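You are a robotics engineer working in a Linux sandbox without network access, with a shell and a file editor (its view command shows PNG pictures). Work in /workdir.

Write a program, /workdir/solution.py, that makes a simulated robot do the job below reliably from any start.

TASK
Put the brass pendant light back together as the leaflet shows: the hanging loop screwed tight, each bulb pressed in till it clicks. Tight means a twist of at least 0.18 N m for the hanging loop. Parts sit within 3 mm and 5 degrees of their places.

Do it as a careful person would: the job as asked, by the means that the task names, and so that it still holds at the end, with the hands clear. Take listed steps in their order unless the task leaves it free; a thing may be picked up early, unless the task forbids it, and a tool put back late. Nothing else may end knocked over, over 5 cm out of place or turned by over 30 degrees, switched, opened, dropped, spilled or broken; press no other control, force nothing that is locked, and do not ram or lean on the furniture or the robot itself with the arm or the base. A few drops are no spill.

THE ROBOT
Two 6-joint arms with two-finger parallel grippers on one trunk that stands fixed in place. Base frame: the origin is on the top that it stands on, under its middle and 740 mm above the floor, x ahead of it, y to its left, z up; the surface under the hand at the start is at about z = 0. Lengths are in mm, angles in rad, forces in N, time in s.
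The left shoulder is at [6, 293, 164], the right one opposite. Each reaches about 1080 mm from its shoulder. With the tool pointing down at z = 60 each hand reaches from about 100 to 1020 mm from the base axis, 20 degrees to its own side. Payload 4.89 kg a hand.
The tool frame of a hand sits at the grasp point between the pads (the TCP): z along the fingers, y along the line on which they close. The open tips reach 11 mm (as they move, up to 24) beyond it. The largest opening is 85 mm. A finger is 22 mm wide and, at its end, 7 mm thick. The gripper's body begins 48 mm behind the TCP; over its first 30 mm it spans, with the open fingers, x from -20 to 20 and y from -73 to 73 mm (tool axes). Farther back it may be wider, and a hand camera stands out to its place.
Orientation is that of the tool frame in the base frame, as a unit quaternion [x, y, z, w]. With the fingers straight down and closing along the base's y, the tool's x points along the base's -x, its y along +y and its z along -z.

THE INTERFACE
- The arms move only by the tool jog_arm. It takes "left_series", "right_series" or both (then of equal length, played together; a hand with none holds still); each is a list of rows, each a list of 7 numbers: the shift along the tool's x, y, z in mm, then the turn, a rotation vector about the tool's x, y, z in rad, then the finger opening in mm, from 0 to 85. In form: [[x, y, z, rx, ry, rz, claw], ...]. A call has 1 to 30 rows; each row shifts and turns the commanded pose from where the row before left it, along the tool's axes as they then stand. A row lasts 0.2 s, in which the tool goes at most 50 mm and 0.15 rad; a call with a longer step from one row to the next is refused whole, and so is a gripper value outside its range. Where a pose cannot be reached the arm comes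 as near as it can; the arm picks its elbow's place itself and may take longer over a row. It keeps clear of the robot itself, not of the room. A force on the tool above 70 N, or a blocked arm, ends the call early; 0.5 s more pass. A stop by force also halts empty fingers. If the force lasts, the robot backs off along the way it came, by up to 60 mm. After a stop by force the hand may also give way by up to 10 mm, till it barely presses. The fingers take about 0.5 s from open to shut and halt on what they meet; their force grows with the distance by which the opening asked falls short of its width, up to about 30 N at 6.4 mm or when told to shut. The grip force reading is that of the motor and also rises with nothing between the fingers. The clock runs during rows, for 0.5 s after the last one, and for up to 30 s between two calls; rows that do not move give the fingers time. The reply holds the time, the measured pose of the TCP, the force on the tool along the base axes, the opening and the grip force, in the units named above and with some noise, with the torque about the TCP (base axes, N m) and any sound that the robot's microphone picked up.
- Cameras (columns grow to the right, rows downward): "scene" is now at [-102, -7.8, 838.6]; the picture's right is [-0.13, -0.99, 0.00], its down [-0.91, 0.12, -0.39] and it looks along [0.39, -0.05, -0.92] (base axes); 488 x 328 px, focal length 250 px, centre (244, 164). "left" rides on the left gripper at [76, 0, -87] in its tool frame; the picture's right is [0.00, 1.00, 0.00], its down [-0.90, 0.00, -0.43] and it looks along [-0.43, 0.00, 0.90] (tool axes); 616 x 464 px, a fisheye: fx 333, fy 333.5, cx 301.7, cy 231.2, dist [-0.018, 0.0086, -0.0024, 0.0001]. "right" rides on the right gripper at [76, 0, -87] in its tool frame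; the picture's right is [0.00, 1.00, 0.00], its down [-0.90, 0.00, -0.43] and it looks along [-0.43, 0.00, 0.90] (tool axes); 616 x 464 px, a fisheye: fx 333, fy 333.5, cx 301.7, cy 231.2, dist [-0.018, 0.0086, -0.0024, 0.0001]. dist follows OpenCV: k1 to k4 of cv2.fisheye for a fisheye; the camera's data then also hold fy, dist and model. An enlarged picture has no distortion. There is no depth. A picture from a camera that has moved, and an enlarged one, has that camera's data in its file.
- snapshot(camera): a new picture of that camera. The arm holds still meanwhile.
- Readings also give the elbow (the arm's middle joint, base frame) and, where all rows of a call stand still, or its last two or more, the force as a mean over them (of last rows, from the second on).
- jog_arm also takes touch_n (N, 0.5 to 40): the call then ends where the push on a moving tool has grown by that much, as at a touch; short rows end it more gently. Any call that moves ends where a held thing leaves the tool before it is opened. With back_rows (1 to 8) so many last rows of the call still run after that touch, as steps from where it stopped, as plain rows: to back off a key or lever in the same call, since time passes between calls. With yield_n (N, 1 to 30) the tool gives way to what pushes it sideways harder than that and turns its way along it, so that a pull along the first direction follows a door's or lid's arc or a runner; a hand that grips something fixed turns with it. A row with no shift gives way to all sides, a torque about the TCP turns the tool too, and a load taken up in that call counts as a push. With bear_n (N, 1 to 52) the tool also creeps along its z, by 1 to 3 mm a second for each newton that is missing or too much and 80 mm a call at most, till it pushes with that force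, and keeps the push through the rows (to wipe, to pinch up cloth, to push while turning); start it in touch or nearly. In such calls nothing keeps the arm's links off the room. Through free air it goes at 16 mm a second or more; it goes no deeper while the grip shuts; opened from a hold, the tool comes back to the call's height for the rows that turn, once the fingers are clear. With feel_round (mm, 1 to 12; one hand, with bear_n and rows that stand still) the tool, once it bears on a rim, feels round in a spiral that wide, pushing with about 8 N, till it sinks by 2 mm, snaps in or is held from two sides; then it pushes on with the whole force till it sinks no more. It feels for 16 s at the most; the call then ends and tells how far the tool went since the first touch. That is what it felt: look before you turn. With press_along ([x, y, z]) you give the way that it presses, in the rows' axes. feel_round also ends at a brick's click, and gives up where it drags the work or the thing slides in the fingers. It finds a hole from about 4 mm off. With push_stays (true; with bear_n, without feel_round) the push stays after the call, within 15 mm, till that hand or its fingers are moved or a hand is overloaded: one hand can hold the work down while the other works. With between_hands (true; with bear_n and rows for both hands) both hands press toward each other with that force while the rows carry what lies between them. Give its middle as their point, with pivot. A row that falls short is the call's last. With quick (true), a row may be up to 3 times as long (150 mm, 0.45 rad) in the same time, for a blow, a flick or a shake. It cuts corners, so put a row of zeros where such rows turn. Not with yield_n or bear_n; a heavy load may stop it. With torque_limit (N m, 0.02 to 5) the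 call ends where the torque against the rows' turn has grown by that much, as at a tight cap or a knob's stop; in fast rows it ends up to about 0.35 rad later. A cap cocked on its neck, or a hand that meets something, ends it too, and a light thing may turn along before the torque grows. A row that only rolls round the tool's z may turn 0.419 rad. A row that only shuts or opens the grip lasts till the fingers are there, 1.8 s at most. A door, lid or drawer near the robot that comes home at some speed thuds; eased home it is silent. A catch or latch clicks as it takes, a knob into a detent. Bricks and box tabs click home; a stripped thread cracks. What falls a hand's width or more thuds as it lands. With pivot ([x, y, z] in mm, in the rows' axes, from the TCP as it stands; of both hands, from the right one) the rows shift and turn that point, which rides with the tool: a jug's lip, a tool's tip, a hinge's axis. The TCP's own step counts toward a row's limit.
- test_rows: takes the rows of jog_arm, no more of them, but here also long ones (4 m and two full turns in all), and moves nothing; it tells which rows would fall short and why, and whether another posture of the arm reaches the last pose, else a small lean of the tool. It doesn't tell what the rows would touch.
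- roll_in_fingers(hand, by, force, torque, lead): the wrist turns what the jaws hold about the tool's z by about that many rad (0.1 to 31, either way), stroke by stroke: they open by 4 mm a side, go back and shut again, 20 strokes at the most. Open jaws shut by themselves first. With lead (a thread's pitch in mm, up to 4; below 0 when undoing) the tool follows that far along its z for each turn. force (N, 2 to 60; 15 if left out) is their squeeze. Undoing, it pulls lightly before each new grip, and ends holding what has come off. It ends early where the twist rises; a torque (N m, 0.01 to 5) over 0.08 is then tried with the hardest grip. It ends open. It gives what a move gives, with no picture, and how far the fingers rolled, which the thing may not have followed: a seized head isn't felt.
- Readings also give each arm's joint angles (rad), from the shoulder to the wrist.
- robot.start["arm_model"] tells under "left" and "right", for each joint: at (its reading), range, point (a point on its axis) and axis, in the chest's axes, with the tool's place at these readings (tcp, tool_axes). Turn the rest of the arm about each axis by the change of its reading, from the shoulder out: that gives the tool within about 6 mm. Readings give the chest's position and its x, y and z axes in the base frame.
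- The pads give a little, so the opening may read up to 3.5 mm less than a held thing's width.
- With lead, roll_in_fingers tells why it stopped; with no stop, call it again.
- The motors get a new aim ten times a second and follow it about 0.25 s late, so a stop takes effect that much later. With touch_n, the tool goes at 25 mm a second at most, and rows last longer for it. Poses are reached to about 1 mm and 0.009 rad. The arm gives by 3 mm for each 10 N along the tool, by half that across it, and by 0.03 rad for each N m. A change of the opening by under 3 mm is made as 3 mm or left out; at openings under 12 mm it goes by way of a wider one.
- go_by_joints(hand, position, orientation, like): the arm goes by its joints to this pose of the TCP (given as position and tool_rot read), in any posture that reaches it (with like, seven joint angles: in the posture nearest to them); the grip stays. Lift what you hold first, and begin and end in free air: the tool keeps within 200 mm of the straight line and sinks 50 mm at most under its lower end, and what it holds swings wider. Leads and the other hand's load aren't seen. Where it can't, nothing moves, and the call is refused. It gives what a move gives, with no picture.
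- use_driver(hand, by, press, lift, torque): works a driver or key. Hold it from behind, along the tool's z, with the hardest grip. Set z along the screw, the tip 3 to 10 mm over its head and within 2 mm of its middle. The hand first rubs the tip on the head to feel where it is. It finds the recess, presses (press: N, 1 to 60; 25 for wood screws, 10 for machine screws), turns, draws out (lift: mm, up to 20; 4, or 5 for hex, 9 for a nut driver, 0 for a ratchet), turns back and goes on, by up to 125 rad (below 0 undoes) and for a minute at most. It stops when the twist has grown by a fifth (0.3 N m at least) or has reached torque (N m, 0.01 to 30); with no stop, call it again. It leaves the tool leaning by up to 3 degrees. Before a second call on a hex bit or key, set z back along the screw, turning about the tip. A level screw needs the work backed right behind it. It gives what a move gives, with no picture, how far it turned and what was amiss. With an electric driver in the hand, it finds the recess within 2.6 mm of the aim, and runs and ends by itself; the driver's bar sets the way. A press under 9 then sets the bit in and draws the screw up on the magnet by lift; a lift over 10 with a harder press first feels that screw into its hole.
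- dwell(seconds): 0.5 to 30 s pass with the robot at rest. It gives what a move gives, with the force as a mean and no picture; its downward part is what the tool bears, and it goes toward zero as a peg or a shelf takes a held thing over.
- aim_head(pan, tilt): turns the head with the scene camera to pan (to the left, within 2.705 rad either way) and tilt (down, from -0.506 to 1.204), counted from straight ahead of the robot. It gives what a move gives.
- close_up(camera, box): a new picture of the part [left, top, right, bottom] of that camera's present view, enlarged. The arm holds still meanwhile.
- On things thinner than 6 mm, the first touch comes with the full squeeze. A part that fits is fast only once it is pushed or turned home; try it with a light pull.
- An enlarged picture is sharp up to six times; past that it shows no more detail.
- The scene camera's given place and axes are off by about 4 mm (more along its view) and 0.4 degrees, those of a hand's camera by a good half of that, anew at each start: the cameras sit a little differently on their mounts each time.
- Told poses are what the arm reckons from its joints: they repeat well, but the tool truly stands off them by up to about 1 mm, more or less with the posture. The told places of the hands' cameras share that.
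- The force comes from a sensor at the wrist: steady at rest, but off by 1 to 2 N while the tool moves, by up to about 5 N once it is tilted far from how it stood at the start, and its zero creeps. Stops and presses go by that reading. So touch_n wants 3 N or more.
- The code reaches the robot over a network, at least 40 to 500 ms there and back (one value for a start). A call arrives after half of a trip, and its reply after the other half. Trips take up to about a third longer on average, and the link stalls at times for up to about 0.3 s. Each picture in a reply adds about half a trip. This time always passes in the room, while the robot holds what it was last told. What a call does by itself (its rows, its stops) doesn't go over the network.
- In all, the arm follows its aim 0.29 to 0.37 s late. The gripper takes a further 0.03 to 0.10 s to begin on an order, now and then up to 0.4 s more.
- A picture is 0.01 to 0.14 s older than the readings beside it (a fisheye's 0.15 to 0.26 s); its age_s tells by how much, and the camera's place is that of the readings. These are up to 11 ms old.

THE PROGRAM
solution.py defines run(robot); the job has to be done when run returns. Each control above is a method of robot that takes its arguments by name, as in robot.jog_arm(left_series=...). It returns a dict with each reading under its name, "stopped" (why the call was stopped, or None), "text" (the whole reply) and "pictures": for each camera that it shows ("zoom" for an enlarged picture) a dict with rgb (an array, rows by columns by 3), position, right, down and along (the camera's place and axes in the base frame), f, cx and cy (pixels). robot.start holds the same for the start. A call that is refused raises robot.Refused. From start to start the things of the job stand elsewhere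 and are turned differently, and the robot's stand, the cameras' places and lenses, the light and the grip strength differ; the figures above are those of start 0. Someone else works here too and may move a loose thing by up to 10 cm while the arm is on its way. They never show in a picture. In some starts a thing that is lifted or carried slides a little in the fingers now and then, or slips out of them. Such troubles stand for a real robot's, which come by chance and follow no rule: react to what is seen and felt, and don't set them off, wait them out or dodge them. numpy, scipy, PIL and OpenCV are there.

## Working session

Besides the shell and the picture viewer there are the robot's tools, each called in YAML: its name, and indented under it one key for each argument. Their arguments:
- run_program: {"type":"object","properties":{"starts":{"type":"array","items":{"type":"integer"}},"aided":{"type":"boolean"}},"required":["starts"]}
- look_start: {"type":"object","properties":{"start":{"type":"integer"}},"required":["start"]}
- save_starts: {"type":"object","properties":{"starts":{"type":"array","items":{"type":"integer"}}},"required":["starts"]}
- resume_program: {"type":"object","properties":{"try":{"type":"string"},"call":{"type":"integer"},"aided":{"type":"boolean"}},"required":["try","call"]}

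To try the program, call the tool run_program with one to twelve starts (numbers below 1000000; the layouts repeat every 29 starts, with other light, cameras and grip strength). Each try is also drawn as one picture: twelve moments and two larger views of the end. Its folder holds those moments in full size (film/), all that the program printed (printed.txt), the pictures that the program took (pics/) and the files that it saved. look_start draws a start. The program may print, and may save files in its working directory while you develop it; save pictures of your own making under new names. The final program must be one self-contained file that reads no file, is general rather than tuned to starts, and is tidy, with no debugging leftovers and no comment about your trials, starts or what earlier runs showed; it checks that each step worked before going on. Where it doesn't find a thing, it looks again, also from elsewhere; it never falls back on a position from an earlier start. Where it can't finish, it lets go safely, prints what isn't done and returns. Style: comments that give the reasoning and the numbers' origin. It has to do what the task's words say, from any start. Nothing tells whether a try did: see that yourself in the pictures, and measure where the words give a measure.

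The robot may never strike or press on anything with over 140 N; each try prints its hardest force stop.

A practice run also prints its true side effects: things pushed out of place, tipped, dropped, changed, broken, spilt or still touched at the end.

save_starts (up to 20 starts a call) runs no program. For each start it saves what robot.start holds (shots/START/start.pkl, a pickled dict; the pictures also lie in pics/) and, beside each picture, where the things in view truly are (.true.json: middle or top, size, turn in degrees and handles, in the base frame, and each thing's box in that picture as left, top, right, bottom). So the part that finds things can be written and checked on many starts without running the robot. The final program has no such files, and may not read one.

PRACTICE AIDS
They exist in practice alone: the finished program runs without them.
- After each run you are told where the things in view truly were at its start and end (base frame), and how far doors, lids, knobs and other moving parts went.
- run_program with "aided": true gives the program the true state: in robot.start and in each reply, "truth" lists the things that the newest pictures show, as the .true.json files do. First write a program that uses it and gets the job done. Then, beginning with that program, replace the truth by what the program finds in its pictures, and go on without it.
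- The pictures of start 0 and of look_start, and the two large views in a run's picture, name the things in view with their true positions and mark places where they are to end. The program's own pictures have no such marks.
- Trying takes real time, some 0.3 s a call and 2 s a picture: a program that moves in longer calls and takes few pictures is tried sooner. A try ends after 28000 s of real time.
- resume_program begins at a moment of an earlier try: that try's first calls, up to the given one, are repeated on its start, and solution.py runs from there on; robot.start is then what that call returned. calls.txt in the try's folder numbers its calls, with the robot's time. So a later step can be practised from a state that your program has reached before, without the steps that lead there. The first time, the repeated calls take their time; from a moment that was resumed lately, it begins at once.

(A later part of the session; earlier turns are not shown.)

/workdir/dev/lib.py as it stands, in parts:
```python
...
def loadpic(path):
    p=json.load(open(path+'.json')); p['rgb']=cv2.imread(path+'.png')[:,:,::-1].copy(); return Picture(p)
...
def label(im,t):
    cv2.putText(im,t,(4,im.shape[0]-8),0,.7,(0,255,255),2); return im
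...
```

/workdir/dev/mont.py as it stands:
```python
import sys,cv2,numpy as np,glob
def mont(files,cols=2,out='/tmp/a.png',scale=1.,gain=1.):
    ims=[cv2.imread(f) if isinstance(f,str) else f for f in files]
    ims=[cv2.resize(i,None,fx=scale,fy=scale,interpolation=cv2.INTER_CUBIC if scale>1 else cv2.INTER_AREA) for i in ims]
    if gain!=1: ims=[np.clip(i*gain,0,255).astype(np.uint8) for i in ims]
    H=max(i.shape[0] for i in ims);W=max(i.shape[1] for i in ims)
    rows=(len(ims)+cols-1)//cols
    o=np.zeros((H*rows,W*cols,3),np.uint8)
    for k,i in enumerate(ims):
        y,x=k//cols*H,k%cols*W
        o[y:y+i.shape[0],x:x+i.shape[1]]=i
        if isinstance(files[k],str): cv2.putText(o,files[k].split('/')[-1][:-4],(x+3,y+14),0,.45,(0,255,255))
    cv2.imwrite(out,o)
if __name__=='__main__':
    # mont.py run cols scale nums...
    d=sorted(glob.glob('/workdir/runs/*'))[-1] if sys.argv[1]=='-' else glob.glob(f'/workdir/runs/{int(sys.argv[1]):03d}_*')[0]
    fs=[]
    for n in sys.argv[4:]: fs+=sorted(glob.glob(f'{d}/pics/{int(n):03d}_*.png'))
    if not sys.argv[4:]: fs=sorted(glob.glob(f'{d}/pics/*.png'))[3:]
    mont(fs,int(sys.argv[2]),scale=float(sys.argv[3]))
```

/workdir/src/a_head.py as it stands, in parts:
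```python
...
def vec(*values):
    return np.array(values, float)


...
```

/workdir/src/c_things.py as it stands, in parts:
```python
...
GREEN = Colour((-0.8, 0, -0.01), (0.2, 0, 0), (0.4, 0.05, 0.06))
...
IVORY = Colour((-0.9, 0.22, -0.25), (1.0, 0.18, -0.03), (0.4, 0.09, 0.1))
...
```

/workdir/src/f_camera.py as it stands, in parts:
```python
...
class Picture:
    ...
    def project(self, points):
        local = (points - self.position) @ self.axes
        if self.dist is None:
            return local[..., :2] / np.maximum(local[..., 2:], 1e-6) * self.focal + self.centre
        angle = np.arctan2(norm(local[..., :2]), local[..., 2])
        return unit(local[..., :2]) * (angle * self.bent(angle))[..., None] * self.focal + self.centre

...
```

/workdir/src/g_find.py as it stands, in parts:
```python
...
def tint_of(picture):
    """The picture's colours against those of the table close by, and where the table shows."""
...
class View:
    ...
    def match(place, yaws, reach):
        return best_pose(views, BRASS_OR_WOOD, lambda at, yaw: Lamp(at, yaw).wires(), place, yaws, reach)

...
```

run_program:
  starts: [149,152,155,156,157,158,159,163,164,170,173,225]

```text
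start 149: the program ran to its end; ended at 1048 s after 478 calls; force stops 0; side effects: none; picture: runs/039_start149/film.png
truly, at the start (base frame, mm): amber glass dish middle [373.0, 4.0, 7.0], turned 173.0 degrees; candle sleeve middle [425.0, -255.0, 22.0], turned -70.0 degrees; frosted glass shade middle [429.0, -415.0, 50.0], turned -73.0 degrees; amber glass dish middle [94.0, -78.0, 7.0], turned 118.0 degrees; candle sleeve middle [367.0, 114.0, 22.0], turned -58.0 degrees; frosted glass shade middle [176.0, -557.0, 50.0], turned 14.0 degrees; amber glass dish middle [169.0, 284.0, 7.0], turned 87.0 degrees; candle sleeve middle [263.0, 197.0, 22.0], turned 116.0 degrees; frosted glass shade middle [297.0, -292.0, 50.0], turned -91.0 degrees; blue glass column middle [386.0, -98.0, 35.0], turned 123.0 degrees; brass collar middle [168.0, 141.0, 10.0], turned -136.0 degrees; candle bulb middle [209.0, -85.0, 10.0], turned -73.0 degrees; candle bulb middle [164.0, -264.0, 10.0], turned -180.0 degrees; candle bulb middle [454.0, -563.0, 10.0], turned 71.0 degrees; hanging loop middle [127.0, -160.0, 9.0], turned 80.0 degrees; leaflet middle [578.0, 174.0, 133.0], turned -93.0 degrees
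truly, at the end (base frame, mm): amber glass dish middle [247.0, -39.0, 73.0], turned 175.0 degrees; candle sleeve middle [247.0, -39.0, 93.0], turned -21.0 degrees; frosted glass shade middle [247.0, -221.0, 121.0], turned -43.0 degrees; amber glass dish middle [405.0, -130.0, 73.0], turned -17.0 degrees; candle sleeve middle [405.0, -129.0, 93.0], turned -73.0 degrees; frosted glass shade middle [405.0, -129.0, 121.0], turned 58.0 degrees; amber glass dish middle [248.0, -221.0, 73.0], turned 102.0 degrees; candle sleeve middle [248.0, -221.0, 93.0], turned 26.0 degrees; frosted glass shade middle [247.0, -40.0, 121.0], turned -46.0 degrees; blue glass column middle [300.0, -130.0, 97.0], turned -147.0 degrees; brass collar middle [300.0, -130.0, 142.0], turned -151.0 degrees; candle bulb middle [248.0, -221.0, 131.0], turned -23.0 degrees; candle bulb middle [248.0, -39.0, 131.0], turned -108.0 degrees; candle bulb middle [405.0, -130.0, 131.0], turned -114.0 degrees; hanging loop middle [300.0, -130.0, 176.0], turned 56.0 degrees
Trying again: the hanging loop slipped out of the fingers.
The pendant light is together again.

start 152: the program ran to its end; ended at 993 s after 431 calls; force stops 0; side effects: none; picture: runs/039_start152/film.png
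truly, at the start (base frame, mm): amber glass dish middle [520.0, -32.0, 7.0], turned 82.0 degrees; candle sleeve middle [460.0, 63.0, 22.0], turned 73.0 degrees; frosted glass shade middle [334.0, -56.0, 50.0], turned -125.0 degrees; amber glass dish middle [135.0, 192.0, 7.0], turned -138.0 degrees; candle sleeve middle [576.0, 82.0, 22.0], turned -84.0 degrees; frosted glass shade middle [453.0, -431.0, 50.0], turned 142.0 degrees; amber glass dish middle [382.0, 243.0, 7.0], turned 118.0 degrees; candle sleeve middle [369.0, 423.0, 22.0], turned -75.0 degrees; frosted glass shade middle [518.0, -183.0, 50.0], turned 163.0 degrees; blue glass column middle [294.0, 188.0, 35.0], turned 19.0 degrees; brass collar middle [386.0, 145.0, 10.0], turned 111.0 degrees; candle bulb middle [233.0, 73.0, 10.0], turned -162.0 degrees; candle bulb middle [482.0, -267.0, 10.0], turned -21.0 degrees; candle bulb middle [355.0, -244.0, 10.0], turned 90.0 degrees; hanging loop middle [206.0, -39.0, 9.0], turned 30.0 degrees; leaflet middle [575.0, 336.0, 133.0], turned -91.0 degrees
truly, at the end (base frame, mm): amber glass dish middle [248.0, -71.0, 73.0], turned 98.0 degrees; candle sleeve middle [405.0, 20.0, 93.0], turned 28.0 degrees; frosted glass shade middle [248.0, -71.0, 121.0], turned 130.0 degrees; amber glass dish middle [406.0, 20.0, 73.0], turned -139.0 degrees; candle sleeve middle [248.0, 111.0, 93.0], turned -173.0 degrees; frosted glass shade middle [406.0, 21.0, 121.0], turned -158.0 degrees; amber glass dish middle [248.0, 111.0, 73.0], turned 87.0 degrees; candle sleeve middle [248.0, -71.0, 93.0], turned -165.0 degrees; frosted glass shade middle [248.0, 111.0, 121.0], turned -152.0 degrees; blue glass column middle [301.0, 20.0, 97.0], turned -11.0 degrees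; brass collar middle [300.0, 21.0, 142.0], turned 77.0 degrees; candle bulb middle [248.0, -71.0, 131.0], turned 87.0 degrees; candle bulb middle [248.0, 111.0, 131.0], turned 61.0 degrees; candle bulb middle [405.0, 20.0, 131.0], turned -118.0 degrees; hanging loop middle [300.0, 20.0, 176.0], turned 34.0 degrees; leaflet middle [575.0, 336.0, 133.0], turned -91.0 degrees
Trying again: the amber glass dish is not between the fingers.
The pendant light is together again.

start 155: the program ran to its end; ended at 1009 s after 408 calls; force stops 0; side effects: none; picture: runs/039_start155/film.png
truly, at the start (base frame, mm): amber glass dish middle [307.0, 74.0, 7.0], turned -10.0 degrees; candle sleeve middle [308.0, 175.0, 22.0], turned 33.0 degrees; frosted glass shade middle [351.0, -108.0, 50.0], turned 24.0 degrees; amber glass dish middle [395.0, 406.0, 7.0], turned 74.0 degrees; candle sleeve middle [392.0, 2.0, 22.0], turned -161.0 degrees; frosted glass shade middle [552.0, -383.0, 50.0], turned 174.0 degrees; amber glass dish middle [333.0, 307.0, 7.0], turned -162.0 degrees; candle sleeve middle [194.0, 208.0, 22.0], turned -20.0 degrees; frosted glass shade middle [587.0, -187.0, 50.0], turned -24.0 degrees; blue glass column middle [118.0, 4.0, 35.0], turned -117.0 degrees; brass collar middle [137.0, 182.0, 10.0], turned -51.0 degrees; candle bulb middle [478.0, -58.0, 10.0], turned -98.0 degrees; candle bulb middle [224.0, 124.0, 10.0], turned -83.0 degrees; candle bulb middle [497.0, -237.0, 10.0], turned -152.0 degrees; hanging loop middle [233.0, -27.0, 9.0], turned 1.0 degrees; leaflet middle [599.0, 270.0, 133.0], turned -90.0 degrees
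truly, at the end (base frame, mm): amber glass dish middle [248.0, 61.0, 73.0], turned -100.0 degrees; candle sleeve middle [248.0, 61.0, 93.0], turned 2.0 degrees; frosted glass shade middle [406.0, -29.0, 121.0], turned -21.0 degrees; amber glass dish middle [405.0, -30.0, 73.0], turned -1.0 degrees; candle sleeve middle [405.0, -30.0, 93.0], turned 109.0 degrees; frosted glass shade middle [248.0, -120.0, 121.0], turned -141.0 degrees; amber glass dish middle [248.0, -121.0, 73.0], turned 139.0 degrees; candle sleeve middle [248.0, -121.0, 93.0], turned -35.0 degrees; frosted glass shade middle [248.0, 61.0, 121.0], turned 21.0 degrees; blue glass column middle [300.0, -30.0, 97.0], turned 123.0 degrees; brass collar middle [300.0, -30.0, 142.0], turned -108.0 degrees; candle bulb middle [405.0, -30.0, 131.0], turned -23.0 degrees; candle bulb middle [248.0, -121.0, 131.0], turned -59.0 degrees; candle bulb middle [248.0, 61.0, 131.0], turned 60.0 degrees; hanging loop middle [300.0, -30.0, 176.0], turned 131.0 degrees; leaflet middle [599.0, 270.0, 133.0], turned -90.0 degrees
The pendant light is together again.

start 156: the program ran to its end; ended at 973 s after 397 calls; force stops 0; side effects: none; picture: runs/039_start156/film.png
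truly, at the start (base frame, mm): amber glass dish middle [304.0, 42.0, 7.0], turned -57.0 degrees; candle sleeve middle [455.0, -273.0, 22.0], turned 76.0 degrees; frosted glass shade middle [529.0, -290.0, 50.0], turned 14.0 degrees; amber glass dish middle [167.0, 53.0, 7.0], turned -117.0 degrees; candle sleeve middle [338.0, 248.0, 22.0], turned -133.0 degrees; frosted glass shade middle [336.0, -256.0, 50.0], turned -21.0 degrees; amber glass dish middle [182.0, 233.0, 7.0], turned 157.0 degrees; candle sleeve middle [288.0, 149.0, 22.0], turned -129.0 degrees; frosted glass shade middle [468.0, -426.0, 50.0], turned 144.0 degrees; blue glass column middle [404.0, 74.0, 35.0], turned 150.0 degrees; brass collar middle [420.0, 144.0, 10.0], turned -44.0 degrees; candle bulb middle [449.0, -335.0, 10.0], turned 51.0 degrees; candle bulb middle [221.0, -184.0, 10.0], turned 49.0 degrees; candle bulb middle [351.0, -365.0, 10.0], turned -5.0 degrees; hanging loop middle [150.0, -179.0, 9.0], turned -78.0 degrees; leaflet middle [599.0, 170.0, 133.0], turned -90.0 degrees
truly, at the end (base frame, mm): amber glass dish middle [405.0, -130.0, 73.0], turned -57.0 degrees; candle sleeve middle [248.0, -39.0, 93.0], turned 121.0 degrees; frosted glass shade middle [247.0, -220.0, 121.0], turned 30.0 degrees; amber glass dish middle [248.0, -39.0, 73.0], turned -102.0 degrees; candle sleeve middle [247.0, -221.0, 93.0], turned 121.0 degrees; frosted glass shade middle [248.0, -39.0, 121.0], turned 9.0 degrees; amber glass dish middle [248.0, -220.0, 73.0], turned 156.0 degrees; candle sleeve middle [405.0, -130.0, 93.0], turned -144.0 degrees; frosted glass shade middle [406.0, -130.0, 121.0], turned -170.0 degrees; blue glass column middle [300.0, -130.0, 97.0], turned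 120.0 degrees; brass collar middle [300.0, -129.0, 142.0], turned -44.0 degrees; candle bulb middle [405.0, -130.0, 131.0], turned -3.0 degrees; candle bulb middle [248.0, -221.0, 131.0], turned -72.0 degrees; candle bulb middle [248.0, -39.0, 131.0], turned 43.0 degrees; hanging loop middle [300.0, -130.0, 176.0], turned 161.0 degrees
Trying again: the candle bulb is not between the fingers.
Trying again: the candle bulb has been moved.
The pendant light is together again.

start 157: the program ran to its end; ended at 1452 s after 674 calls; force stops 0; side effects: none; picture: runs/039_start157/film.png
truly, at the start (base frame, mm): amber glass dish middle [508.0, 41.0, 7.0], turned 69.0 degrees; candle sleeve middle [207.0, 535.0, 22.0], turned -52.0 degrees; frosted glass shade middle [359.0, -260.0, 50.0], turned -24.0 degrees; amber glass dish middle [379.0, 207.0, 7.0], turned -164.0 degrees; candle sleeve middle [363.0, 331.0, 22.0], turned -130.0 degrees; frosted glass shade middle [307.0, -17.0, 50.0], turned 138.0 degrees; amber glass dish middle [33.0, 188.0, 7.0], turned -134.0 degrees; candle sleeve middle [176.0, 160.0, 22.0], turned -150.0 degrees; frosted glass shade middle [341.0, -116.0, 50.0], turned -25.0 degrees; blue glass column middle [243.0, 418.0, 35.0], turned 9.0 degrees; brass collar middle [317.0, 470.0, 10.0], turned 60.0 degrees; candle bulb middle [173.0, -260.0, 10.0], turned 114.0 degrees; candle bulb middle [159.0, -131.0, 10.0], turned -48.0 degrees; candle bulb middle [194.0, 80.0, 10.0], turned 150.0 degrees; hanging loop middle [440.0, -210.0, 9.0], turned 3.0 degrees; leaflet middle [559.0, 425.0, 133.0], turned -90.0 degrees
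truly, at the end (base frame, mm): amber glass dish middle [248.0, -20.0, 73.0], turned 69.0 degrees; candle sleeve middle [207.0, 535.0, 22.0], turned -52.0 degrees; frosted glass shade middle [359.0, -260.0, 50.0], turned -24.0 degrees; amber glass dish middle [248.0, 161.0, 73.0], turned -179.0 degrees; candle sleeve middle [248.0, 161.0, 93.0], turned -175.0 degrees; frosted glass shade middle [459.0, -99.0, 50.0], turned 138.0 degrees; amber glass dish middle [406.0, 70.0, 73.0], turned -103.0 degrees; candle sleeve middle [406.0, 70.0, 93.0], turned -165.0 degrees; frosted glass shade middle [341.0, -116.0, 50.0], turned -25.0 degrees; blue glass column middle [300.0, 70.0, 97.0], turned 8.0 degrees; brass collar middle [301.0, 70.0, 142.0], turned -16.0 degrees; candle bulb middle [173.0, -260.0, 10.0], turned 114.0 degrees; candle bulb middle [159.0, -131.0, 10.0], turned -48.0 degrees; candle bulb middle [194.0, 80.0, 10.0], turned 150.0 degrees; hanging loop middle [300.0, 70.0, 176.0], turned 62.0 degrees; leaflet middle [559.0, 425.0, 133.0], turned -90.0 degrees
Trying again: the candle sleeve has been moved.
Trying again: the candle sleeve was not seen clearly.
Stopped: the candle sleeve could not be fitted.
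Not done: candle sleeve (1), candle bulb (3), frosted glass shade (3).

start 158: the program ran to its end; ended at 1108 s after 440 calls; force stops 0; side effects: none; picture: runs/039_start158/film.png
truly, at the start (base frame, mm): amber glass dish middle [193.0, 130.0, 7.0], turned 141.0 degrees; candle sleeve middle [232.0, 228.0, 22.0], turned -146.0 degrees; frosted glass shade middle [483.0, -32.0, 50.0], turned 69.0 degrees; amber glass dish middle [380.0, 50.0, 7.0], turned -76.0 degrees; candle sleeve middle [181.0, -53.0, 22.0], turned 142.0 degrees; frosted glass shade middle [242.0, -223.0, 50.0], turned 73.0 degrees; amber glass dish middle [320.0, 178.0, 7.0], turned -73.0 degrees; candle sleeve middle [68.0, 176.0, 22.0], turned -36.0 degrees; frosted glass shade middle [341.0, -141.0, 50.0], turned 20.0 degrees; blue glass column middle [87.0, 56.0, 35.0], turned -9.0 degrees; brass collar middle [166.0, 319.0, 10.0], turned -15.0 degrees; candle bulb middle [113.0, -9.0, 10.0], turned -64.0 degrees; candle bulb middle [486.0, -298.0, 10.0], turned 4.0 degrees; candle bulb middle [-15.0, -212.0, 10.0], turned -73.0 degrees; hanging loop middle [26.0, -105.0, 9.0], turned -100.0 degrees; leaflet middle [486.0, 330.0, 133.0], turned -90.0 degrees
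truly, at the end (base frame, mm): amber glass dish middle [148.0, -71.0, 73.0], turned 22.0 degrees; candle sleeve middle [305.0, 20.0, 93.0], turned -176.0 degrees; frosted glass shade middle [148.0, -71.0, 121.0], turned 99.0 degrees; amber glass dish middle [305.0, 20.0, 73.0], turned 180.0 degrees; candle sleeve middle [148.0, -71.0, 93.0], turned 156.0 degrees; frosted glass shade middle [304.0, 19.0, 121.0], turned 103.0 degrees; amber glass dish middle [148.0, 111.0, 73.0], turned -102.0 degrees; candle sleeve middle [148.0, 111.0, 93.0], turned -52.0 degrees; frosted glass shade middle [147.0, 112.0, 121.0], turned 45.0 degrees; blue glass column middle [200.0, 20.0, 97.0], turned 67.0 degrees; brass collar middle [201.0, 20.0, 142.0], turned 45.0 degrees; candle bulb middle [147.0, -71.0, 131.0], turned 32.0 degrees; candle bulb middle [305.0, 20.0, 131.0], turned 55.0 degrees; candle bulb middle [148.0, 111.0, 131.0], turned -105.0 degrees; hanging loop middle [200.0, 20.0, 176.0], turned 167.0 degrees; leaflet middle [486.0, 330.0, 133.0], turned -90.0 degrees
Trying again: the candle bulb has to be taken in another way.
The pendant light is together again.

start 159: the program ran to its end; ended at 1203 s after 452 calls; force stops 0; side effects: none; picture: runs/039_start159/film.png
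truly, at the start (base frame, mm): amber glass dish middle [289.0, 210.0, 7.0], turned -3.0 degrees; candle sleeve middle [431.0, 210.0, 22.0], turned 40.0 degrees; frosted glass shade middle [413.0, -5.0, 50.0], turned -62.0 degrees; amber glass dish middle [159.0, 136.0, 7.0], turned -133.0 degrees; candle sleeve middle [486.0, 83.0, 22.0], turned 151.0 degrees; frosted glass shade middle [202.0, -340.0, 50.0], turned -164.0 degrees; amber glass dish middle [245.0, 333.0, 7.0], turned 108.0 degrees; candle sleeve middle [356.0, 525.0, 22.0], turned -69.0 degrees; frosted glass shade middle [576.0, -10.0, 50.0], turned 80.0 degrees; blue glass column middle [329.0, -6.0, 35.0], turned -97.0 degrees; brass collar middle [271.0, 431.0, 10.0], turned -13.0 degrees; candle bulb middle [156.0, 43.0, 10.0], turned 177.0 degrees; candle bulb middle [225.0, -66.0, 10.0], turned -60.0 degrees; candle bulb middle [408.0, -83.0, 10.0], turned -41.0 degrees; hanging loop middle [402.0, 92.0, 9.0], turned -80.0 degrees; leaflet middle [568.0, 409.0, 133.0], turned -88.0 degrees
truly, at the end (base frame, mm): amber glass dish middle [248.0, -21.0, 73.0], turned -69.0 degrees; candle sleeve middle [247.0, 161.0, 93.0], turned 25.0 degrees; frosted glass shade middle [406.0, 70.0, 121.0], turned -46.0 degrees; amber glass dish middle [247.0, 161.0, 73.0], turned -133.0 degrees; candle sleeve middle [405.0, 70.0, 93.0], turned 151.0 degrees; frosted glass shade middle [248.0, -20.0, 121.0], turned -179.0 degrees; amber glass dish middle [406.0, 70.0, 73.0], turned 77.0 degrees; candle sleeve middle [248.0, -20.0, 93.0], turned -159.0 degrees; frosted glass shade middle [247.0, 162.0, 121.0], turned 80.0 degrees; blue glass column middle [300.0, 70.0, 97.0], turned -97.0 degrees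; brass collar middle [300.0, 70.0, 142.0], turned -44.0 degrees; candle bulb middle [247.0, -21.0, 131.0], turned 137.0 degrees; candle bulb middle [248.0, 161.0, 131.0], turned -148.0 degrees; candle bulb middle [405.0, 70.0, 131.0], turned 25.0 degrees; hanging loop middle [300.0, 70.0, 176.0], turned 28.0 degrees; leaflet middle [568.0, 409.0, 133.0], turned -88.0 degrees
Trying again: the hand cannot get to where the hanging loop is to be put down.
Trying again: the amber glass dish is not between the fingers.
Trying again: the amber glass dish has been moved.
The pendant light is together again.

start 163: the program ran to its end; ended at 960 s after 414 calls; force stops 0; side effects: none; picture: runs/039_start163/film.png
truly, at the start (base frame, mm): amber glass dish middle [318.0, 26.0, 7.0], turned -16.0 degrees; candle sleeve middle [301.0, 93.0, 22.0], turned -6.0 degrees; frosted glass shade middle [206.0, -206.0, 50.0], turned 86.0 degrees; amber glass dish middle [448.0, -91.0, 7.0], turned -22.0 degrees; candle sleeve middle [205.0, -72.0, 22.0], turned 176.0 degrees; frosted glass shade middle [409.0, -496.0, 50.0], turned 107.0 degrees; amber glass dish middle [235.0, 289.0, 7.0], turned 12.0 degrees; candle sleeve middle [184.0, 67.0, 22.0], turned 49.0 degrees; frosted glass shade middle [644.0, -413.0, 50.0], turned 114.0 degrees; blue glass column middle [123.0, 56.0, 35.0], turned 1.0 degrees; brass collar middle [426.0, 6.0, 10.0], turned -64.0 degrees; candle bulb middle [380.0, -268.0, 10.0], turned -14.0 degrees; candle bulb middle [470.0, -171.0, 10.0], turned 170.0 degrees; candle bulb middle [402.0, -601.0, 10.0], turned 126.0 degrees; hanging loop middle [504.0, -236.0, 9.0], turned -161.0 degrees; leaflet middle [575.0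, 193.0, 133.0], turned -93.0 degrees
truly, at the end (base frame, mm): amber glass dish middle [248.0, -221.0, 73.0], turned -74.0 degrees; candle sleeve middle [405.0, -130.0, 93.0], turned -22.0 degrees; frosted glass shade middle [247.0, -221.0, 121.0], turned 88.0 degrees; amber glass dish middle [248.0, -39.0, 73.0], turned -52.0 degrees; candle sleeve middle [248.0, -39.0, 93.0], turned 176.0 degrees; frosted glass shade middle [405.0, -130.0, 121.0], turned 166.0 degrees; amber glass dish middle [405.0, -130.0, 73.0], turned -19.0 degrees; candle sleeve middle [248.0, -221.0, 93.0], turned -11.0 degrees; frosted glass shade middle [248.0, -39.0, 121.0], turned 175.0 degrees; blue glass column middle [300.0, -130.0, 97.0], turned -44.0 degrees; brass collar middle [301.0, -130.0, 142.0], turned -45.0 degrees; candle bulb middle [405.0, -130.0, 131.0], turned 74.0 degrees; candle bulb middle [247.0, -39.0, 131.0], turned -131.0 degrees; candle bulb middle [247.0, -221.0, 131.0], turned 7.0 degrees; hanging loop middle [300.0, -130.0, 176.0], turned 51.0 degrees
The pendant light is together again.

start 164: the program ran to its end; ended at 1022 s after 429 calls; force stops 0; side effects: none; picture: runs/039_start164/film.png
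truly, at the start (base frame, mm): amber glass dish middle [371.0, 186.0, 7.0], turned -18.0 degrees; candle sleeve middle [192.0, -9.0, 22.0], turned 70.0 degrees; frosted glass shade middle [154.0, -103.0, 50.0], turned 61.0 degrees; amber glass dish middle [293.0, 22.0, 7.0], turned -117.0 degrees; candle sleeve middle [237.0, -116.0, 22.0], turned 29.0 degrees; frosted glass shade middle [534.0, -177.0, 50.0], turned -92.0 degrees; amber glass dish middle [392.0, -40.0, 7.0], turned -57.0 degrees; candle sleeve middle [282.0, 289.0, 22.0], turned -77.0 degrees; frosted glass shade middle [321.0, -344.0, 50.0], turned -54.0 degrees; blue glass column middle [118.0, 191.0, 35.0], turned -65.0 degrees; brass collar middle [238.0, 217.0, 10.0], turned -58.0 degrees; candle bulb middle [390.0, -247.0, 10.0], turned -122.0 degrees; candle bulb middle [206.0, -265.0, 10.0], turned -143.0 degrees; candle bulb middle [456.0, -458.0, 10.0], turned -101.0 degrees; hanging loop middle [466.0, -289.0, 9.0], turned -98.0 degrees; leaflet middle [559.0, 154.0, 133.0], turned -87.0 degrees
truly, at the end (base frame, mm): amber glass dish middle [405.0, -130.0, 73.0], turned -47.0 degrees; candle sleeve middle [247.0, -39.0, 93.0], turned 132.0 degrees; frosted glass shade middle [406.0, -130.0, 121.0], turned 46.0 degrees; amber glass dish middle [247.0, -221.0, 73.0], turned -117.0 degrees; candle sleeve middle [247.0, -221.0, 93.0], turned 15.0 degrees; frosted glass shade middle [246.0, -220.0, 121.0], turned -92.0 degrees; amber glass dish middle [247.0, -39.0, 73.0], turned -71.0 degrees; candle sleeve middle [405.0, -130.0, 93.0], turned -123.0 degrees; frosted glass shade middle [246.0, -39.0, 121.0], turned 6.0 degrees; blue glass column middle [300.0, -130.0, 97.0],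 turned -50.0 degrees; brass collar middle [300.0, -130.0, 142.0], turned -88.0 degrees; candle bulb middle [405.0, -130.0, 131.0], turned 78.0 degrees; candle bulb middle [247.0, -221.0, 131.0], turned -41.0 degrees; candle bulb middle [247.0, -39.0, 131.0], turned -167.0 degrees; hanging loop middle [300.0, -130.0, 176.0], turned 122.0 degrees
Trying again: the brass collar is not between the fingers.
Trying again: the brass collar has been moved.
The pendant light is together again.

start 170: the program ran to its end; ended at 1075 s after 432 calls; force stops 0; side effects: none; picture: runs/039_start170/film.png
truly, at the start (base frame, mm): amber glass dish middle [205.0, -72.0, 7.0], turned 114.0 degrees; candle sleeve middle [208.0, 428.0, 22.0], turned -64.0 degrees; frosted glass shade middle [477.0, -143.0, 50.0], turned 133.0 degrees; amber glass dish middle [27.0, 263.0, 7.0], turned -101.0 degrees; candle sleeve middle [246.0, 197.0, 22.0], turned 156.0 degrees; frosted glass shade middle [456.0, -256.0, 50.0], turned -5.0 degrees; amber glass dish middle [287.0, 375.0, 7.0], turned -147.0 degrees; candle sleeve middle [337.0, 234.0, 22.0], turned -130.0 degrees; frosted glass shade middle [356.0, -283.0, 50.0], turned 1.0 degrees; blue glass column middle [378.0, 42.0, 35.0], turned -103.0 degrees; brass collar middle [329.0, 147.0, 10.0], turned -158.0 degrees; candle bulb middle [144.0, -329.0, 10.0], turned -50.0 degrees; candle bulb middle [390.0, -149.0, 10.0], turned -48.0 degrees; candle bulb middle [256.0, -179.0, 10.0], turned 6.0 degrees; hanging loop middle [102.0, -166.0, 9.0], turned 132.0 degrees; leaflet middle [542.0, 315.0, 133.0], turned -90.0 degrees
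truly, at the end (base frame, mm): amber glass dish middle [248.0, -121.0, 73.0], turned -20.0 degrees; candle sleeve middle [405.0, -30.0, 93.0], turned -78.0 degrees; frosted glass shade middle [248.0, 61.0, 121.0], turned 178.0 degrees; amber glass dish middle [248.0, 61.0, 73.0], turned 49.0 degrees; candle sleeve middle [248.0, -120.0, 93.0], turned 112.0 degrees; frosted glass shade middle [247.0, -121.0, 121.0], turned 25.0 degrees; amber glass dish middle [405.0, -30.0, 73.0], turned 138.0 degrees; candle sleeve middle [247.0, 61.0, 93.0], turned -159.0 degrees; frosted glass shade middle [405.0, -30.0, 121.0], turned 31.0 degrees; blue glass column middle [300.0, -30.0, 97.0], turned -118.0 degrees; brass collar middle [300.0, -29.0, 142.0], turned -172.0 degrees; candle bulb middle [248.0, -121.0, 131.0], turned 6.0 degrees; candle bulb middle [405.0, -30.0, 131.0], turned -122.0 degrees; candle bulb middle [248.0, 61.0, 131.0], turned 69.0 degrees; hanging loop middle [300.0, -30.0, 176.0], turned -51.0 degrees; leaflet middle [542.0, 315.0, 133.0], turned -90.0 degrees
Trying again: the hand cannot get to the candle bulb in this way.
The pendant light is together again.

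start 173: the program ran to its end; ended at 894 s after 382 calls; force stops 0; side effects: none; picture: runs/039_start173/film.png
truly, at the start (base frame, mm): amber glass dish middle [168.0, 9.0, 7.0], turned 118.0 degrees; candle sleeve middle [488.0, 112.0, 22.0], turned 133.0 degrees; frosted glass shade middle [267.0, -334.0, 50.0], turned 98.0 degrees; amber glass dish middle [328.0, 220.0, 7.0], turned -25.0 degrees; candle sleeve middle [293.0, 393.0, 22.0], turned -134.0 degrees; frosted glass shade middle [477.0, -76.0, 50.0], turned -104.0 degrees; amber glass dish middle [232.0, 202.0, 7.0], turned -57.0 degrees; candle sleeve middle [286.0, -18.0, 22.0], turned 122.0 degrees; frosted glass shade middle [412.0, -361.0, 50.0], turned 132.0 degrees; blue glass column middle [378.0, -28.0, 35.0], turned 157.0 degrees; brass collar middle [198.0, 345.0, 10.0], turned 97.0 degrees; candle bulb middle [97.0, -114.0, 10.0], turned -9.0 degrees; candle bulb middle [351.0, -280.0, 10.0], turned 98.0 degrees; candle bulb middle [518.0, -195.0, 10.0], turned -17.0 degrees; hanging loop middle [301.0, -120.0, 9.0], turned -13.0 degrees; leaflet middle [561.0, 420.0, 133.0], turned -86.0 degrees
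truly, at the end (base frame, mm): amber glass dish middle [248.0, -21.0, 73.0], turned 133.0 degrees; candle sleeve middle [405.0, 70.0, 93.0], turned 118.0 degrees; frosted glass shade middle [406.0, 70.0, 121.0], turned 98.0 degrees; amber glass dish middle [248.0, 161.0, 73.0], turned -40.0 degrees; candle sleeve middle [248.0, 161.0, 93.0], turned 136.0 degrees; frosted glass shade middle [248.0, -21.0, 121.0], turned -90.0 degrees; amber glass dish middle [405.0, 70.0, 73.0], turned -132.0 degrees; candle sleeve middle [248.0, -20.0, 93.0], turned 91.0 degrees; frosted glass shade middle [248.0, 161.0, 121.0], turned -153.0 degrees; blue glass column middle [300.0, 70.0, 97.0], turned 172.0 degrees; brass collar middle [301.0, 70.0, 142.0], turned 128.0 degrees; candle bulb middle [405.0, 70.0, 131.0], turned -151.0 degrees; candle bulb middle [247.0, -21.0, 131.0], turned -47.0 degrees; candle bulb middle [247.0, 161.0, 131.0], turned 43.0 degrees; hanging loop middle [300.0, 70.0, 176.0], turned 53.0 degrees; leaflet middle [561.0, 420.0, 133.0], turned -86.0 degrees
The pendant light is together again.

start 225: the program ran to its end; ended at 1028 s after 433 calls; force stops 0; side effects: none; picture: runs/039_start225/film.png
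truly, at the start (base frame, mm): amber glass dish middle [167.0, -113.0, 7.0], turned 125.0 degrees; candle sleeve middle [164.0, 180.0, 22.0], turned 139.0 degrees; frosted glass shade middle [518.0, -318.0, 50.0], turned -27.0 degrees; amber glass dish middle [283.0, 280.0, 7.0], turned 88.0 degrees; candle sleeve middle [325.0, 40.0, 22.0], turned -68.0 degrees; frosted glass shade middle [425.0, 48.0, 50.0], turned 168.0 degrees; amber glass dish middle [177.0, 334.0, 7.0], turned -109.0 degrees; candle sleeve middle [209.0, 70.0, 22.0], turned -117.0 degrees; frosted glass shade middle [469.0, -426.0, 50.0], turned -124.0 degrees; blue glass column middle [367.0, 182.0, 35.0], turned 171.0 degrees; brass collar middle [256.0, 156.0, 10.0], turned -120.0 degrees; candle bulb middle [323.0, -94.0, 9.0], turned -92.0 degrees; candle bulb middle [83.0, -208.0, 10.0], turned 122.0 degrees; candle bulb middle [368.0, -299.0, 10.0], turned -88.0 degrees; hanging loop middle [115.0, -274.0, 9.0], turned -97.0 degrees; leaflet middle [528.0, 332.0, 133.0], turned -92.0 degrees
truly, at the end (base frame, mm): amber glass dish middle [248.0, -121.0, 73.0], turned 110.0 degrees; candle sleeve middle [248.0, -121.0, 93.0], turned 111.0 degrees; frosted glass shade middle [406.0, -30.0, 121.0], turned 3.0 degrees; amber glass dish middle [248.0, 61.0, 73.0], turned 44.0 degrees; candle sleeve middle [248.0, 61.0, 93.0], turned -143.0 degrees; frosted glass shade middle [249.0, 61.0, 121.0], turned -162.0 degrees; amber glass dish middle [406.0, -30.0, 73.0], turned -95.0 degrees; candle sleeve middle [405.0, -30.0, 93.0], turned -147.0 degrees; frosted glass shade middle [249.0, -121.0, 121.0], turned -79.0 degrees; blue glass column middle [300.0, -30.0, 97.0], turned 140.0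 degrees; brass collar middle [300.0, -30.0, 142.0], turned -135.0 degrees; candle bulb middle [405.0, -30.0, 131.0], turned -126.0 degrees; candle bulb middle [247.0, -121.0, 131.0], turned -1.0 degrees; candle bulb middle [248.0, 61.0, 131.0], turned -119.0 degrees; hanging loop middle [300.0, -30.0, 176.0], turned -48.0 degrees; leaflet middle [528.0, 332.0, 133.0], turned -92.0 degrees
The pendant light is together again.
```

```bash
cd /workdir; grep -n "STEP sleeve" runs/039_start157/log.txt | head -4; awk '/STEP sleeve/{n++} n>=3' runs/039_start157/log.txt | cut -c1-250 | head -48
```

```text
107: 204  501.6 STEP sleeve
120: 224  542.4 STEP sleeve
132: 244  578.0 STEP sleeve
140: 267  604.5 STEP sleeve
 244  578.0 STEP sleeve
 244  578.0   plan sleeve at [206.  535.3  22.3] left fit lean -15 tilt 15 w 24 gap 6.9 merit 20.4 (1s)
 247  583.7   CHANGE gone ['sleeve[206. 535.  22.]'] new []
 247  583.7 TROUBLE in step : the candle sleeve has been moved
 247  583.7 RECOVER
 247  583.7 SURVEY
 267  604.5   CHANGE gone [] new ['sleeve[205. 535.  22.] r1.6 ']
 267  604.5   lamp [300.8  70.2   0. ] 0.0 missing [] rack [ 230.5 -185.9    0. ] leaflet [461.2 421.5   0. ] (3s) ['shade[ 460. -100.]', 'shade[ 342. -116.]', 'shade[ 360. -262.]', 'bulb[195.  80.]', 'bulb[ 157. -129.]', 'bulb[ 173. -261.]', 'sleeve
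 267  604.5 STEP sleeve
 267  604.5   plan sleeve at [205.4 534.6  22.3] left fit lean -30 tilt 30 w 24 gap 6.9 merit 16.6 (1s)
 272  614.6   CHANGE gone ['sleeve[205. 535.  22.]'] new []
 272  614.6 TROUBLE in step : the candle sleeve has been moved
 272  614.6 RECOVER
 272  614.6 SURVEY
 292  636.0   CHANGE gone [] new ['sleeve[205. 535.  22.] r1.6 ']
 292  636.0   lamp [300.8  70.2   0. ] 0.0 missing [] rack [ 231.1 -186.2    0. ] leaflet [461.2 421.5   0. ] (4s) ['shade[ 460. -100.]', 'shade[ 342. -116.]', 'shade[ 360. -262.]', 'bulb[195.  80.]', 'bulb[ 157. -129.]', 'bulb[ 173. -261.]', 'sleeve
 292  636.0 STEP sleeve
 292  636.0   plan sleeve at [204.7 535.3  22.3] right fit lean 45 tilt 45 w 24 gap 6.9 merit 15.1 (3s)
 292  636.0 TROUBLE in step : the candle sleeve was not seen clearly
 292  636.0 RECOVER
 292  636.0 STEP sleeve
 292  636.0   plan sleeve at [204.7 535.3  22.3] left fit lean -30 tilt 30 w 24 gap 6.9 merit 13.5 (2s)
 297  650.6   CHANGE gone ['sleeve[205. 535.  22.]'] new []
 297  650.6 TROUBLE in step : the candle sleeve has been moved
 297  650.6 RECOVER
 297  650.6 SURVEY
 317  672.1   CHANGE gone [] new ['sleeve[206. 535.  22.] r1.6 ']
 317  672.1   lamp [300.8  70.2   0. ] 0.0 missing [] rack [ 230.5 -186.     0. ] leaflet [461.2 421.5   0. ] (4s) ['shade[ 460. -100.]', 'shade[ 342. -116.]', 'shade[ 360. -262.]', 'bulb[195.  80.]', 'bulb[ 157. -129.]', 'bulb[ 173. -261.]', 'sleeve
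 317  672.1 STEP sleeve
 317  672.1   plan sleeve at [206.  534.7  22.3] right fit lean 30 tilt 30 w 24 gap 4.8 merit 11.7 (4s)
 317  672.1 TROUBLE in step : the candle sleeve was not seen clearly
 317  672.1 RECOVER
 317  672.1 STEP sleeve
 317  672.1   plan sleeve at [206.  534.7  22.3] left fit lean -30 tilt 30 w 24 gap 6.9 merit 10.4 (2s)
 322  687.4   CHANGE gone ['sleeve[206. 535.  22.]'] new []
 322  687.4 TROUBLE in step : the candle sleeve has been moved
 322  687.4 RECOVER
 322  687.4 SURVEY
 342  708.4   CHANGE gone [] new ['sleeve[206. 534.  22.] r1.6 ']
 342  708.4   lamp [300.8  70.2   0. ] 0.0 missing [] rack [ 229.6 -186.4    0. ] leaflet [461.2 421.5   0. ] (3s) ['shade[ 460. -100.]', 'shade[ 342. -116.]', 'shade[ 360. -262.]', 'bulb[195.  80.]', 'bulb[ 157. -129.]', 'bulb[ 173. -261.]', 'sleeve
 342  708.4 STEP sleeve
 342  708.4   plan sleeve at [206.  534.   22.3] left fit lean -30 tilt 30 w 24 gap 6.9 merit 7.2 (8s)
 347  725.1   CHANGE gone ['sleeve[206. 534.  22.]'] new []
 347  725.1 TROUBLE in step : the candle sleeve has been moved
 347  725.1 RECOVER
 347  725.1 SURVEY
 367  746.0   CHANGE gone [] new ['sleeve[205. 535.  22.] r1.6 ']
 367  746.0   lamp [300.8  70.2   0. ] 0.0 missing [] rack [ 230.5 -185.8    0. ] leaflet [461.2 421.5   0. ] (3s) ['shade[ 460. -100.]', 'shade[ 342. -116.]', 'shade[ 360. -262.]', 'bulb[195.  80.]', 'bulb[ 157. -129.]', 'bulb[ 173. -261.]', 'sleeve
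```

```bash
cd /workdir; sed -n '1,/^def find_parts/p' src/g_find.py | sed -n '/^class View/,$p' | head -150
```

```text
class View:
    """A picture sorted by colour. `free` marks where it shows the table, or unknown things on it."""

    def __init__(self, picture, robot):
        self.picture, self.tint = picture, tint_of(picture)
        self.free, self.matches = np.ones(self.tint.shape[:2], np.uint8), {}
        self.cover_balls(robot)

    def layers(self, colour):
        """For each pixel: whether it is free and has this colour, and whether it is free."""
        if colour not in self.matches:
            self.matches[colour] = colour.match(self.tint)
        return np.dstack([self.matches[colour] * self.free, self.free.astype(np.float32)])

    def scale(self, point):
        """Pixels for each mm at this point."""
        return self.picture.focal[0] / norm(point - self.picture.position)

    def paint(self, wires, grow=0.0):
        """The pixels of a body, grown by so many mm."""
        mask = np.zeros_like(self.free)
        wires = wires[((wires - self.picture.position) @ self.picture.axes[:, 2] > 10).all(1)]
        if len(wires):
            pixels = np.clip(self.picture.project(wires), -9999, 9999)
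            thickness = max(1, round((WIRE_GAP + 2 * grow) * self.scale(wires.mean((0, 1)))))
            cv2.polylines(mask, list(np.round(16 * pixels).astype(np.int32)), True, 1, thickness, cv2.LINE_8, 4)
        return mask

    def cover(self, wires, grow=2.0):
        self.free[self.paint(wires, grow) > 0] = 0

    def cover_balls(self, balls):
        balls = balls[(balls[:, :3] - self.picture.position) @ self.picture.axes[:, 2] > 10]
        # The fisheye draws a ball up to a fifth wider near its edge.
        for pixel, radius in zip(self.picture.project(balls[:, :3]), 1.2 * balls[:, 3] * self.scale(balls[:, :3]) + 3):
            cv2.circle(self.free, np.clip(pixel, -9999, 9999).astype(int).tolist(), int(radius), 0, -1)

    def cover_floor(self, table):
        rows, columns = np.indices(np.array(self.free.shape) // 4) * 4 + 1.5
        rays = self.picture.rays(np.dstack([columns, rows]))
        places = self.picture.position[:2] - self.picture.position[2] * rays[..., :2] / np.minimum(rays[..., 2:], -1e-3)
        inside = ((places > table[0]) & (places < table[1])).all(-1).astype(np.uint8)
        self.free *= cv2.resize(inside, self.free.shape[::-1], interpolation=cv2.INTER_NEAREST)


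def colour_map(views, colour, height, blur):
    """Over the table's grid: how much of what the views show at this height has the colour."""
    places = TABLE_GRID + height * UP
    total = sum(sample(view.layers(colour), view.picture.project(places)) for view in views)
    total = cv2.GaussianBlur(total, (0, 0), blur / CELL)
    return total[..., 0] / (total[..., 1] + 0.3)


def patches_of(views, colour, height, blur, count):
    """The places on the table where most of a colour shows at this height, the strongest first."""
    share = colour_map(views, colour, height, blur)
    peaks = (share >= cv2.dilate(share, np.ones((5, 5), np.uint8))) & (share > 0.12)
    return TABLE_GRID[peaks][np.argsort(-share[peaks])[:count]]


def shape_scores(layers, wires, shifts):
    """For each shift of a body: the share of its pixels that have the colour, less that of a band round it.

    layers: pairs of a view and its layers for that colour. Also returns how much of the body is in
    sight, 1 being about 600 pixels; with too little the score is drawn toward 0.
    """
    middle, sums = wires.mean((0, 1)), np.zeros((2, len(shifts), 2))
    for view, layer in layers:
        centre, scale = view.picture.project(middle), view.scale(middle)
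        if not view.picture.shows(centre, -25 * scale):
            continue
        body = view.paint(wires)
        inner, outer = (cv2.dilate(body, np.ones((2 * reach + 1,) * 2, np.uint8))
                        for reach in (1, int(2.5 + 3 * scale)))
        moves = view.picture.project(middle + shifts) - centre
        for i, mask in enumerate((body, outer - inner)):
            if mask.any():
                pixels = cv2.findNonZero(mask)[:, 0]
                some = pixels[np.linspace(0, len(pixels) - 1, 150).astype(int)]
                sums[i] += sample(layer, some + moves[:, None]).mean(1) * np.sqrt(len(pixels)) / 25
    inside, outside = sums[..., 0] / (sums[..., 1] + 0.2)
    return inside - outside, sums[0, :, 1]


def square(reach, step):
    steps = np.arange(-reach, reach + step / 2, step)
    return np.array([(x, y, 0) for x in steps for y in steps])


def best_pose(views, colour, wires_at, place, yaws, reach):
    """Searches round `place` and over the yaws for a body's best match. Returns (score, place, yaw)."""
    layers = [(view, view.layers(colour)) for view in views]
    step, yaw_step = reach / 4, yaws[1] - yaws[0] if len(yaws) > 1 else 0
    while True:
        shifts = square(4 * step, step)
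        scores = np.array([shape_scores(layers, wires_at(place, yaw), shifts)[0] for yaw in yaws])
        which, where = np.unravel_index(scores.argmax(), scores.shape)
        place, yaw = place + shifts[where], yaws[which]
        if step < 1 or scores.max() < 0.15:
            return scores.max(), place, yaw
        step, yaw_step = step / 2.6, yaw_step / 2.6
        yaws = yaw + yaw_step * np.arange(-2, 3) if yaw_step else yaws


def find_table(views):
    """The table's lowest and highest x and y."""
    green = colour_map(views, GREEN, 0, 3) > 0.4
    rows, columns = (np.flatnonzero(green.sum(axis) > 40)[[0, -1]] for axis in (1, 0))
    return TABLE_GRID[rows, columns, :2]


def find_lamp(views):
    """The lamp, or None. Its arms repeat every third of a turn and its plate every quarter."""
    def match(place, yaws, reach):
        return best_pose(views, BRASS_OR_WOOD, lambda at, yaw: Lamp(at, yaw).wires(), place, yaws, reach)

    found = []
    for place in patches_of(views, BRASS_OR_WOOD, 30, 28, 2):
        _, place, yaw = match(place, np.arange(-6, 6) * np.pi / 18, 20)
        found += [match(place, [yaw + third * 2 * np.pi / 3], 3) for third in range(3)]
    score, place, yaw = max(found, key=lambda pose: pose[0], default=(0, None, None))
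    return Lamp(place, yaw) if score > 0.45 else None


def find_rack(views):
    """The wooden rack that the bulbs came from, or None."""
    found = [best_pose(views, WOOD, lambda at, yaw: Box(at, yaw, RACK_HALF, RACK_TOP).wires(), place,
                       np.arange(-9, 9) * np.pi / 18, 40) for place in patches_of(views, WOOD, RACK_TOP, 22, 5)]
    score, place, yaw = max(found, key=lambda pose: pose[0], default=(0, None, None))
    return Box(place, yaw, RACK_HALF, RACK_TOP) if score > 0.45 else None


def find_leaflet(views):
    """The leaflet, or None: a sheet that is white just inside its lower and side edges, and not outside."""
    slope, layers = unit(vec(LEAFLET_DEPTH, 0, LEAFLET_TOP)), [view.layers(WHITE) for view in views]

    def marks(inset):
        low = [max(inset, 0) * slope + vec(min(inset, 0), y, 0) for y in np.linspace(-190, 190, 16)]
        return low + [up * slope + vec(0, side * (LEAFLET_HALF - inset), 0)
                      for side in (-1, 1) for up in range(20, 170, 20)]

    def score(edges, yaw, inset):
        points = edges[:, None, None] + np.array([marks(inset), marks(-inset)]) @ turn(yaw * UP).T
        total = sum(sample(layer, view.picture.project(points)).sum(2) for view, layer in zip(views, layers))
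        return (total[..., 0] / (total[..., 1] + 10)) @ vec(1, -1)

    edges, yaws, inset = TABLE_GRID[90::6, ::6].reshape(-1, 3), np.arange(-3, 4) * 0.12, 20
    for _ in range(4):
        scores = np.array([score(edges, yaw, inset) for yaw in yaws])
        which, where = np.unravel_index(scores.argmax(), scores.shape)
```

```bash
cd /workdir; ls runs/039_start157/pics | grep png | sed -n '52,66p' | tr '\n' ' '; sed -n '250,262p' runs/039_start157/calls.txt | tr '\n' ';'; grep -n "def tint_of" -B3 -A32 src/*.py | cut -d- -f3- | cut -c1-130; grep -n "^def score_of" -A10 src/g_find.py
```

```text
243_zoom.png 247_zoom.png 254_zoom.png 260_zoom.png 263_left.png 264_zoom.png 269_zoom.png 275_zoom.png 281_zoom.png 285_left.png 288_left.png 291_left.png 294_left.png 299_right.png 302_right.png 250 588.4 s snapshot;251 588.5 s test_rows;252 590.9 s jog_arm;253 591.0 s snapshot;254 591.1 s test_rows;255 593.4 s jog_arm;256 593.5 s snapshot;257 593.6 s test_rows;258 596.8 s jog_arm;259 596.9 s test_rows;260 599.5 s jog_arm;261 599.5 s snapshot;262 599.7 s test_rows;TABLE_GRID = np.array([[(x, y, 0) for y in np.arange(-820, 820, CELL)] for x in np.arange(-220, 800, CELL)])


src/g_find.py:9:def tint_of(picture):
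    """The picture's colours against those of the table close by, and where the table shows."""
    red, green, blue = cv2.split(np.log(cv2.GaussianBlur(picture.rgb, (0, 0), 0.8) + 6))
    tint = np.dstack([green, red - green, blue - green])
    small = cv2.resize(tint, None, fx=1 / 8, fy=1 / 8, interpolation=cv2.INTER_AREA)
    # The table's green is the commonest colour among those that light and cameras can make of it.
    greens = small[(abs(small[..., 1:] - (-0.11, -0.17)) < 0.115).all(-1)]
    if len(greens) < 20:
        raise Trouble("the table is not in the picture")
    table = np.median(greens, 0)
    for blur, tolerance in ((12, 0.07), (5, 0.045)):
        weight = (norm((small - table)[..., 1:]) < tolerance).astype(np.float32)[..., None]
        table = (cv2.GaussianBlur(small * weight, (0, 0), blur) + 0.01 * table) \
            / (cv2.GaussianBlur(weight, (0, 0), blur)[..., None] + 0.01)
    return tint - cv2.resize(table.astype(np.float32), tint.shape[1::-1], interpolation=cv2.INTER_LINEAR)


class View:
    """A picture sorted by colour. `free` marks where it shows the table, or unknown things on it."""

    def __init__(self, picture, robot):
        self.picture, self.tint = picture, tint_of(picture)
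        self.free, self.matches = np.ones(self.tint.shape[:2], np.uint8), {}
        self.cover_balls(robot)

    def layers(self, colour):
        """For each pixel: whether it is free and has this colour, and whether it is free."""
        if colour not in self.matches:
            self.matches[colour] = colour.match(self.tint)
        return np.dstack([self.matches[colour] * self.free, self.free.astype(np.float32)])

    def scale(self, point):
        """Pixels for each mm at this point."""
190:def score_of(views, part):
191-    """A part's score where it is thought to be, and how much of it would be in sight there."""
192-    layers = [(view, view.layers(part.kind.colour)) for view in views]
193-    scores, sight = shape_scores(layers, part.wires(), square(3, 1.5))
194-    return scores.max(), sight.min()
195-
196-
197-def find_parts(views, known, counts, any_rest):
198-    """Brings the list of loose parts up to date from these views; their pixels get covered.
199-
200-    known:    the parts as last seen. They are kept unless their place is in sight and empty.
```

```bash
cd /workdir/dev; python3 - <<'E'
from lib import *
d='/workdir/runs/039_start157/pics/'
ims=[]
for n in ('285_left','263_left'):
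    p=loadpic(d+n); t=tint_of(p); im=np.clip(p.rgb[:,:,::-1],0,255).astype(np.uint8).copy()
    m=np.dstack([IVORY.match(t),GREEN.match(t),IVORY.match(t)])*255
    ims.append(np.hstack([label(im,n),m.astype(np.uint8)]))
    uv=p.project(vec(207,535,22)[None])[0]; print(n,uv,p.position)
    if n=='285_left':
        for q in (vec(207,535,44.5)+(11,0,0),vec(207-12,535,22),vec(240,535,0),vec(207,500,0),vec(207,570,0)):
            u,v=p.project(q[None])[0].round().astype(int); print(q,p.rgb[v,u],t[v,u])
cv2.imwrite('/tmp/b.png',np.vstack(ims))
E
```

```text
285_left [300.68 151.67] [205.6 535.7 256.5]
[218.  535.   44.5] [255. 255. 250.] [0.54 0.12 0.11]
[195. 535.  22.] [255. 255. 255.] [0.38 0.11 0.11]
[240. 535.   0.] [ 93. 107.  91.] [-0.26 -0.01 -0.02]
[207. 500.   0.] [132. 150. 131.] [0.06 0.   0.  ]
[207. 570.   0.] [150. 169. 150.] [0.03 0.01 0.01]
263_left [564.52  63.14] [362.3 332.3 256.4]
```

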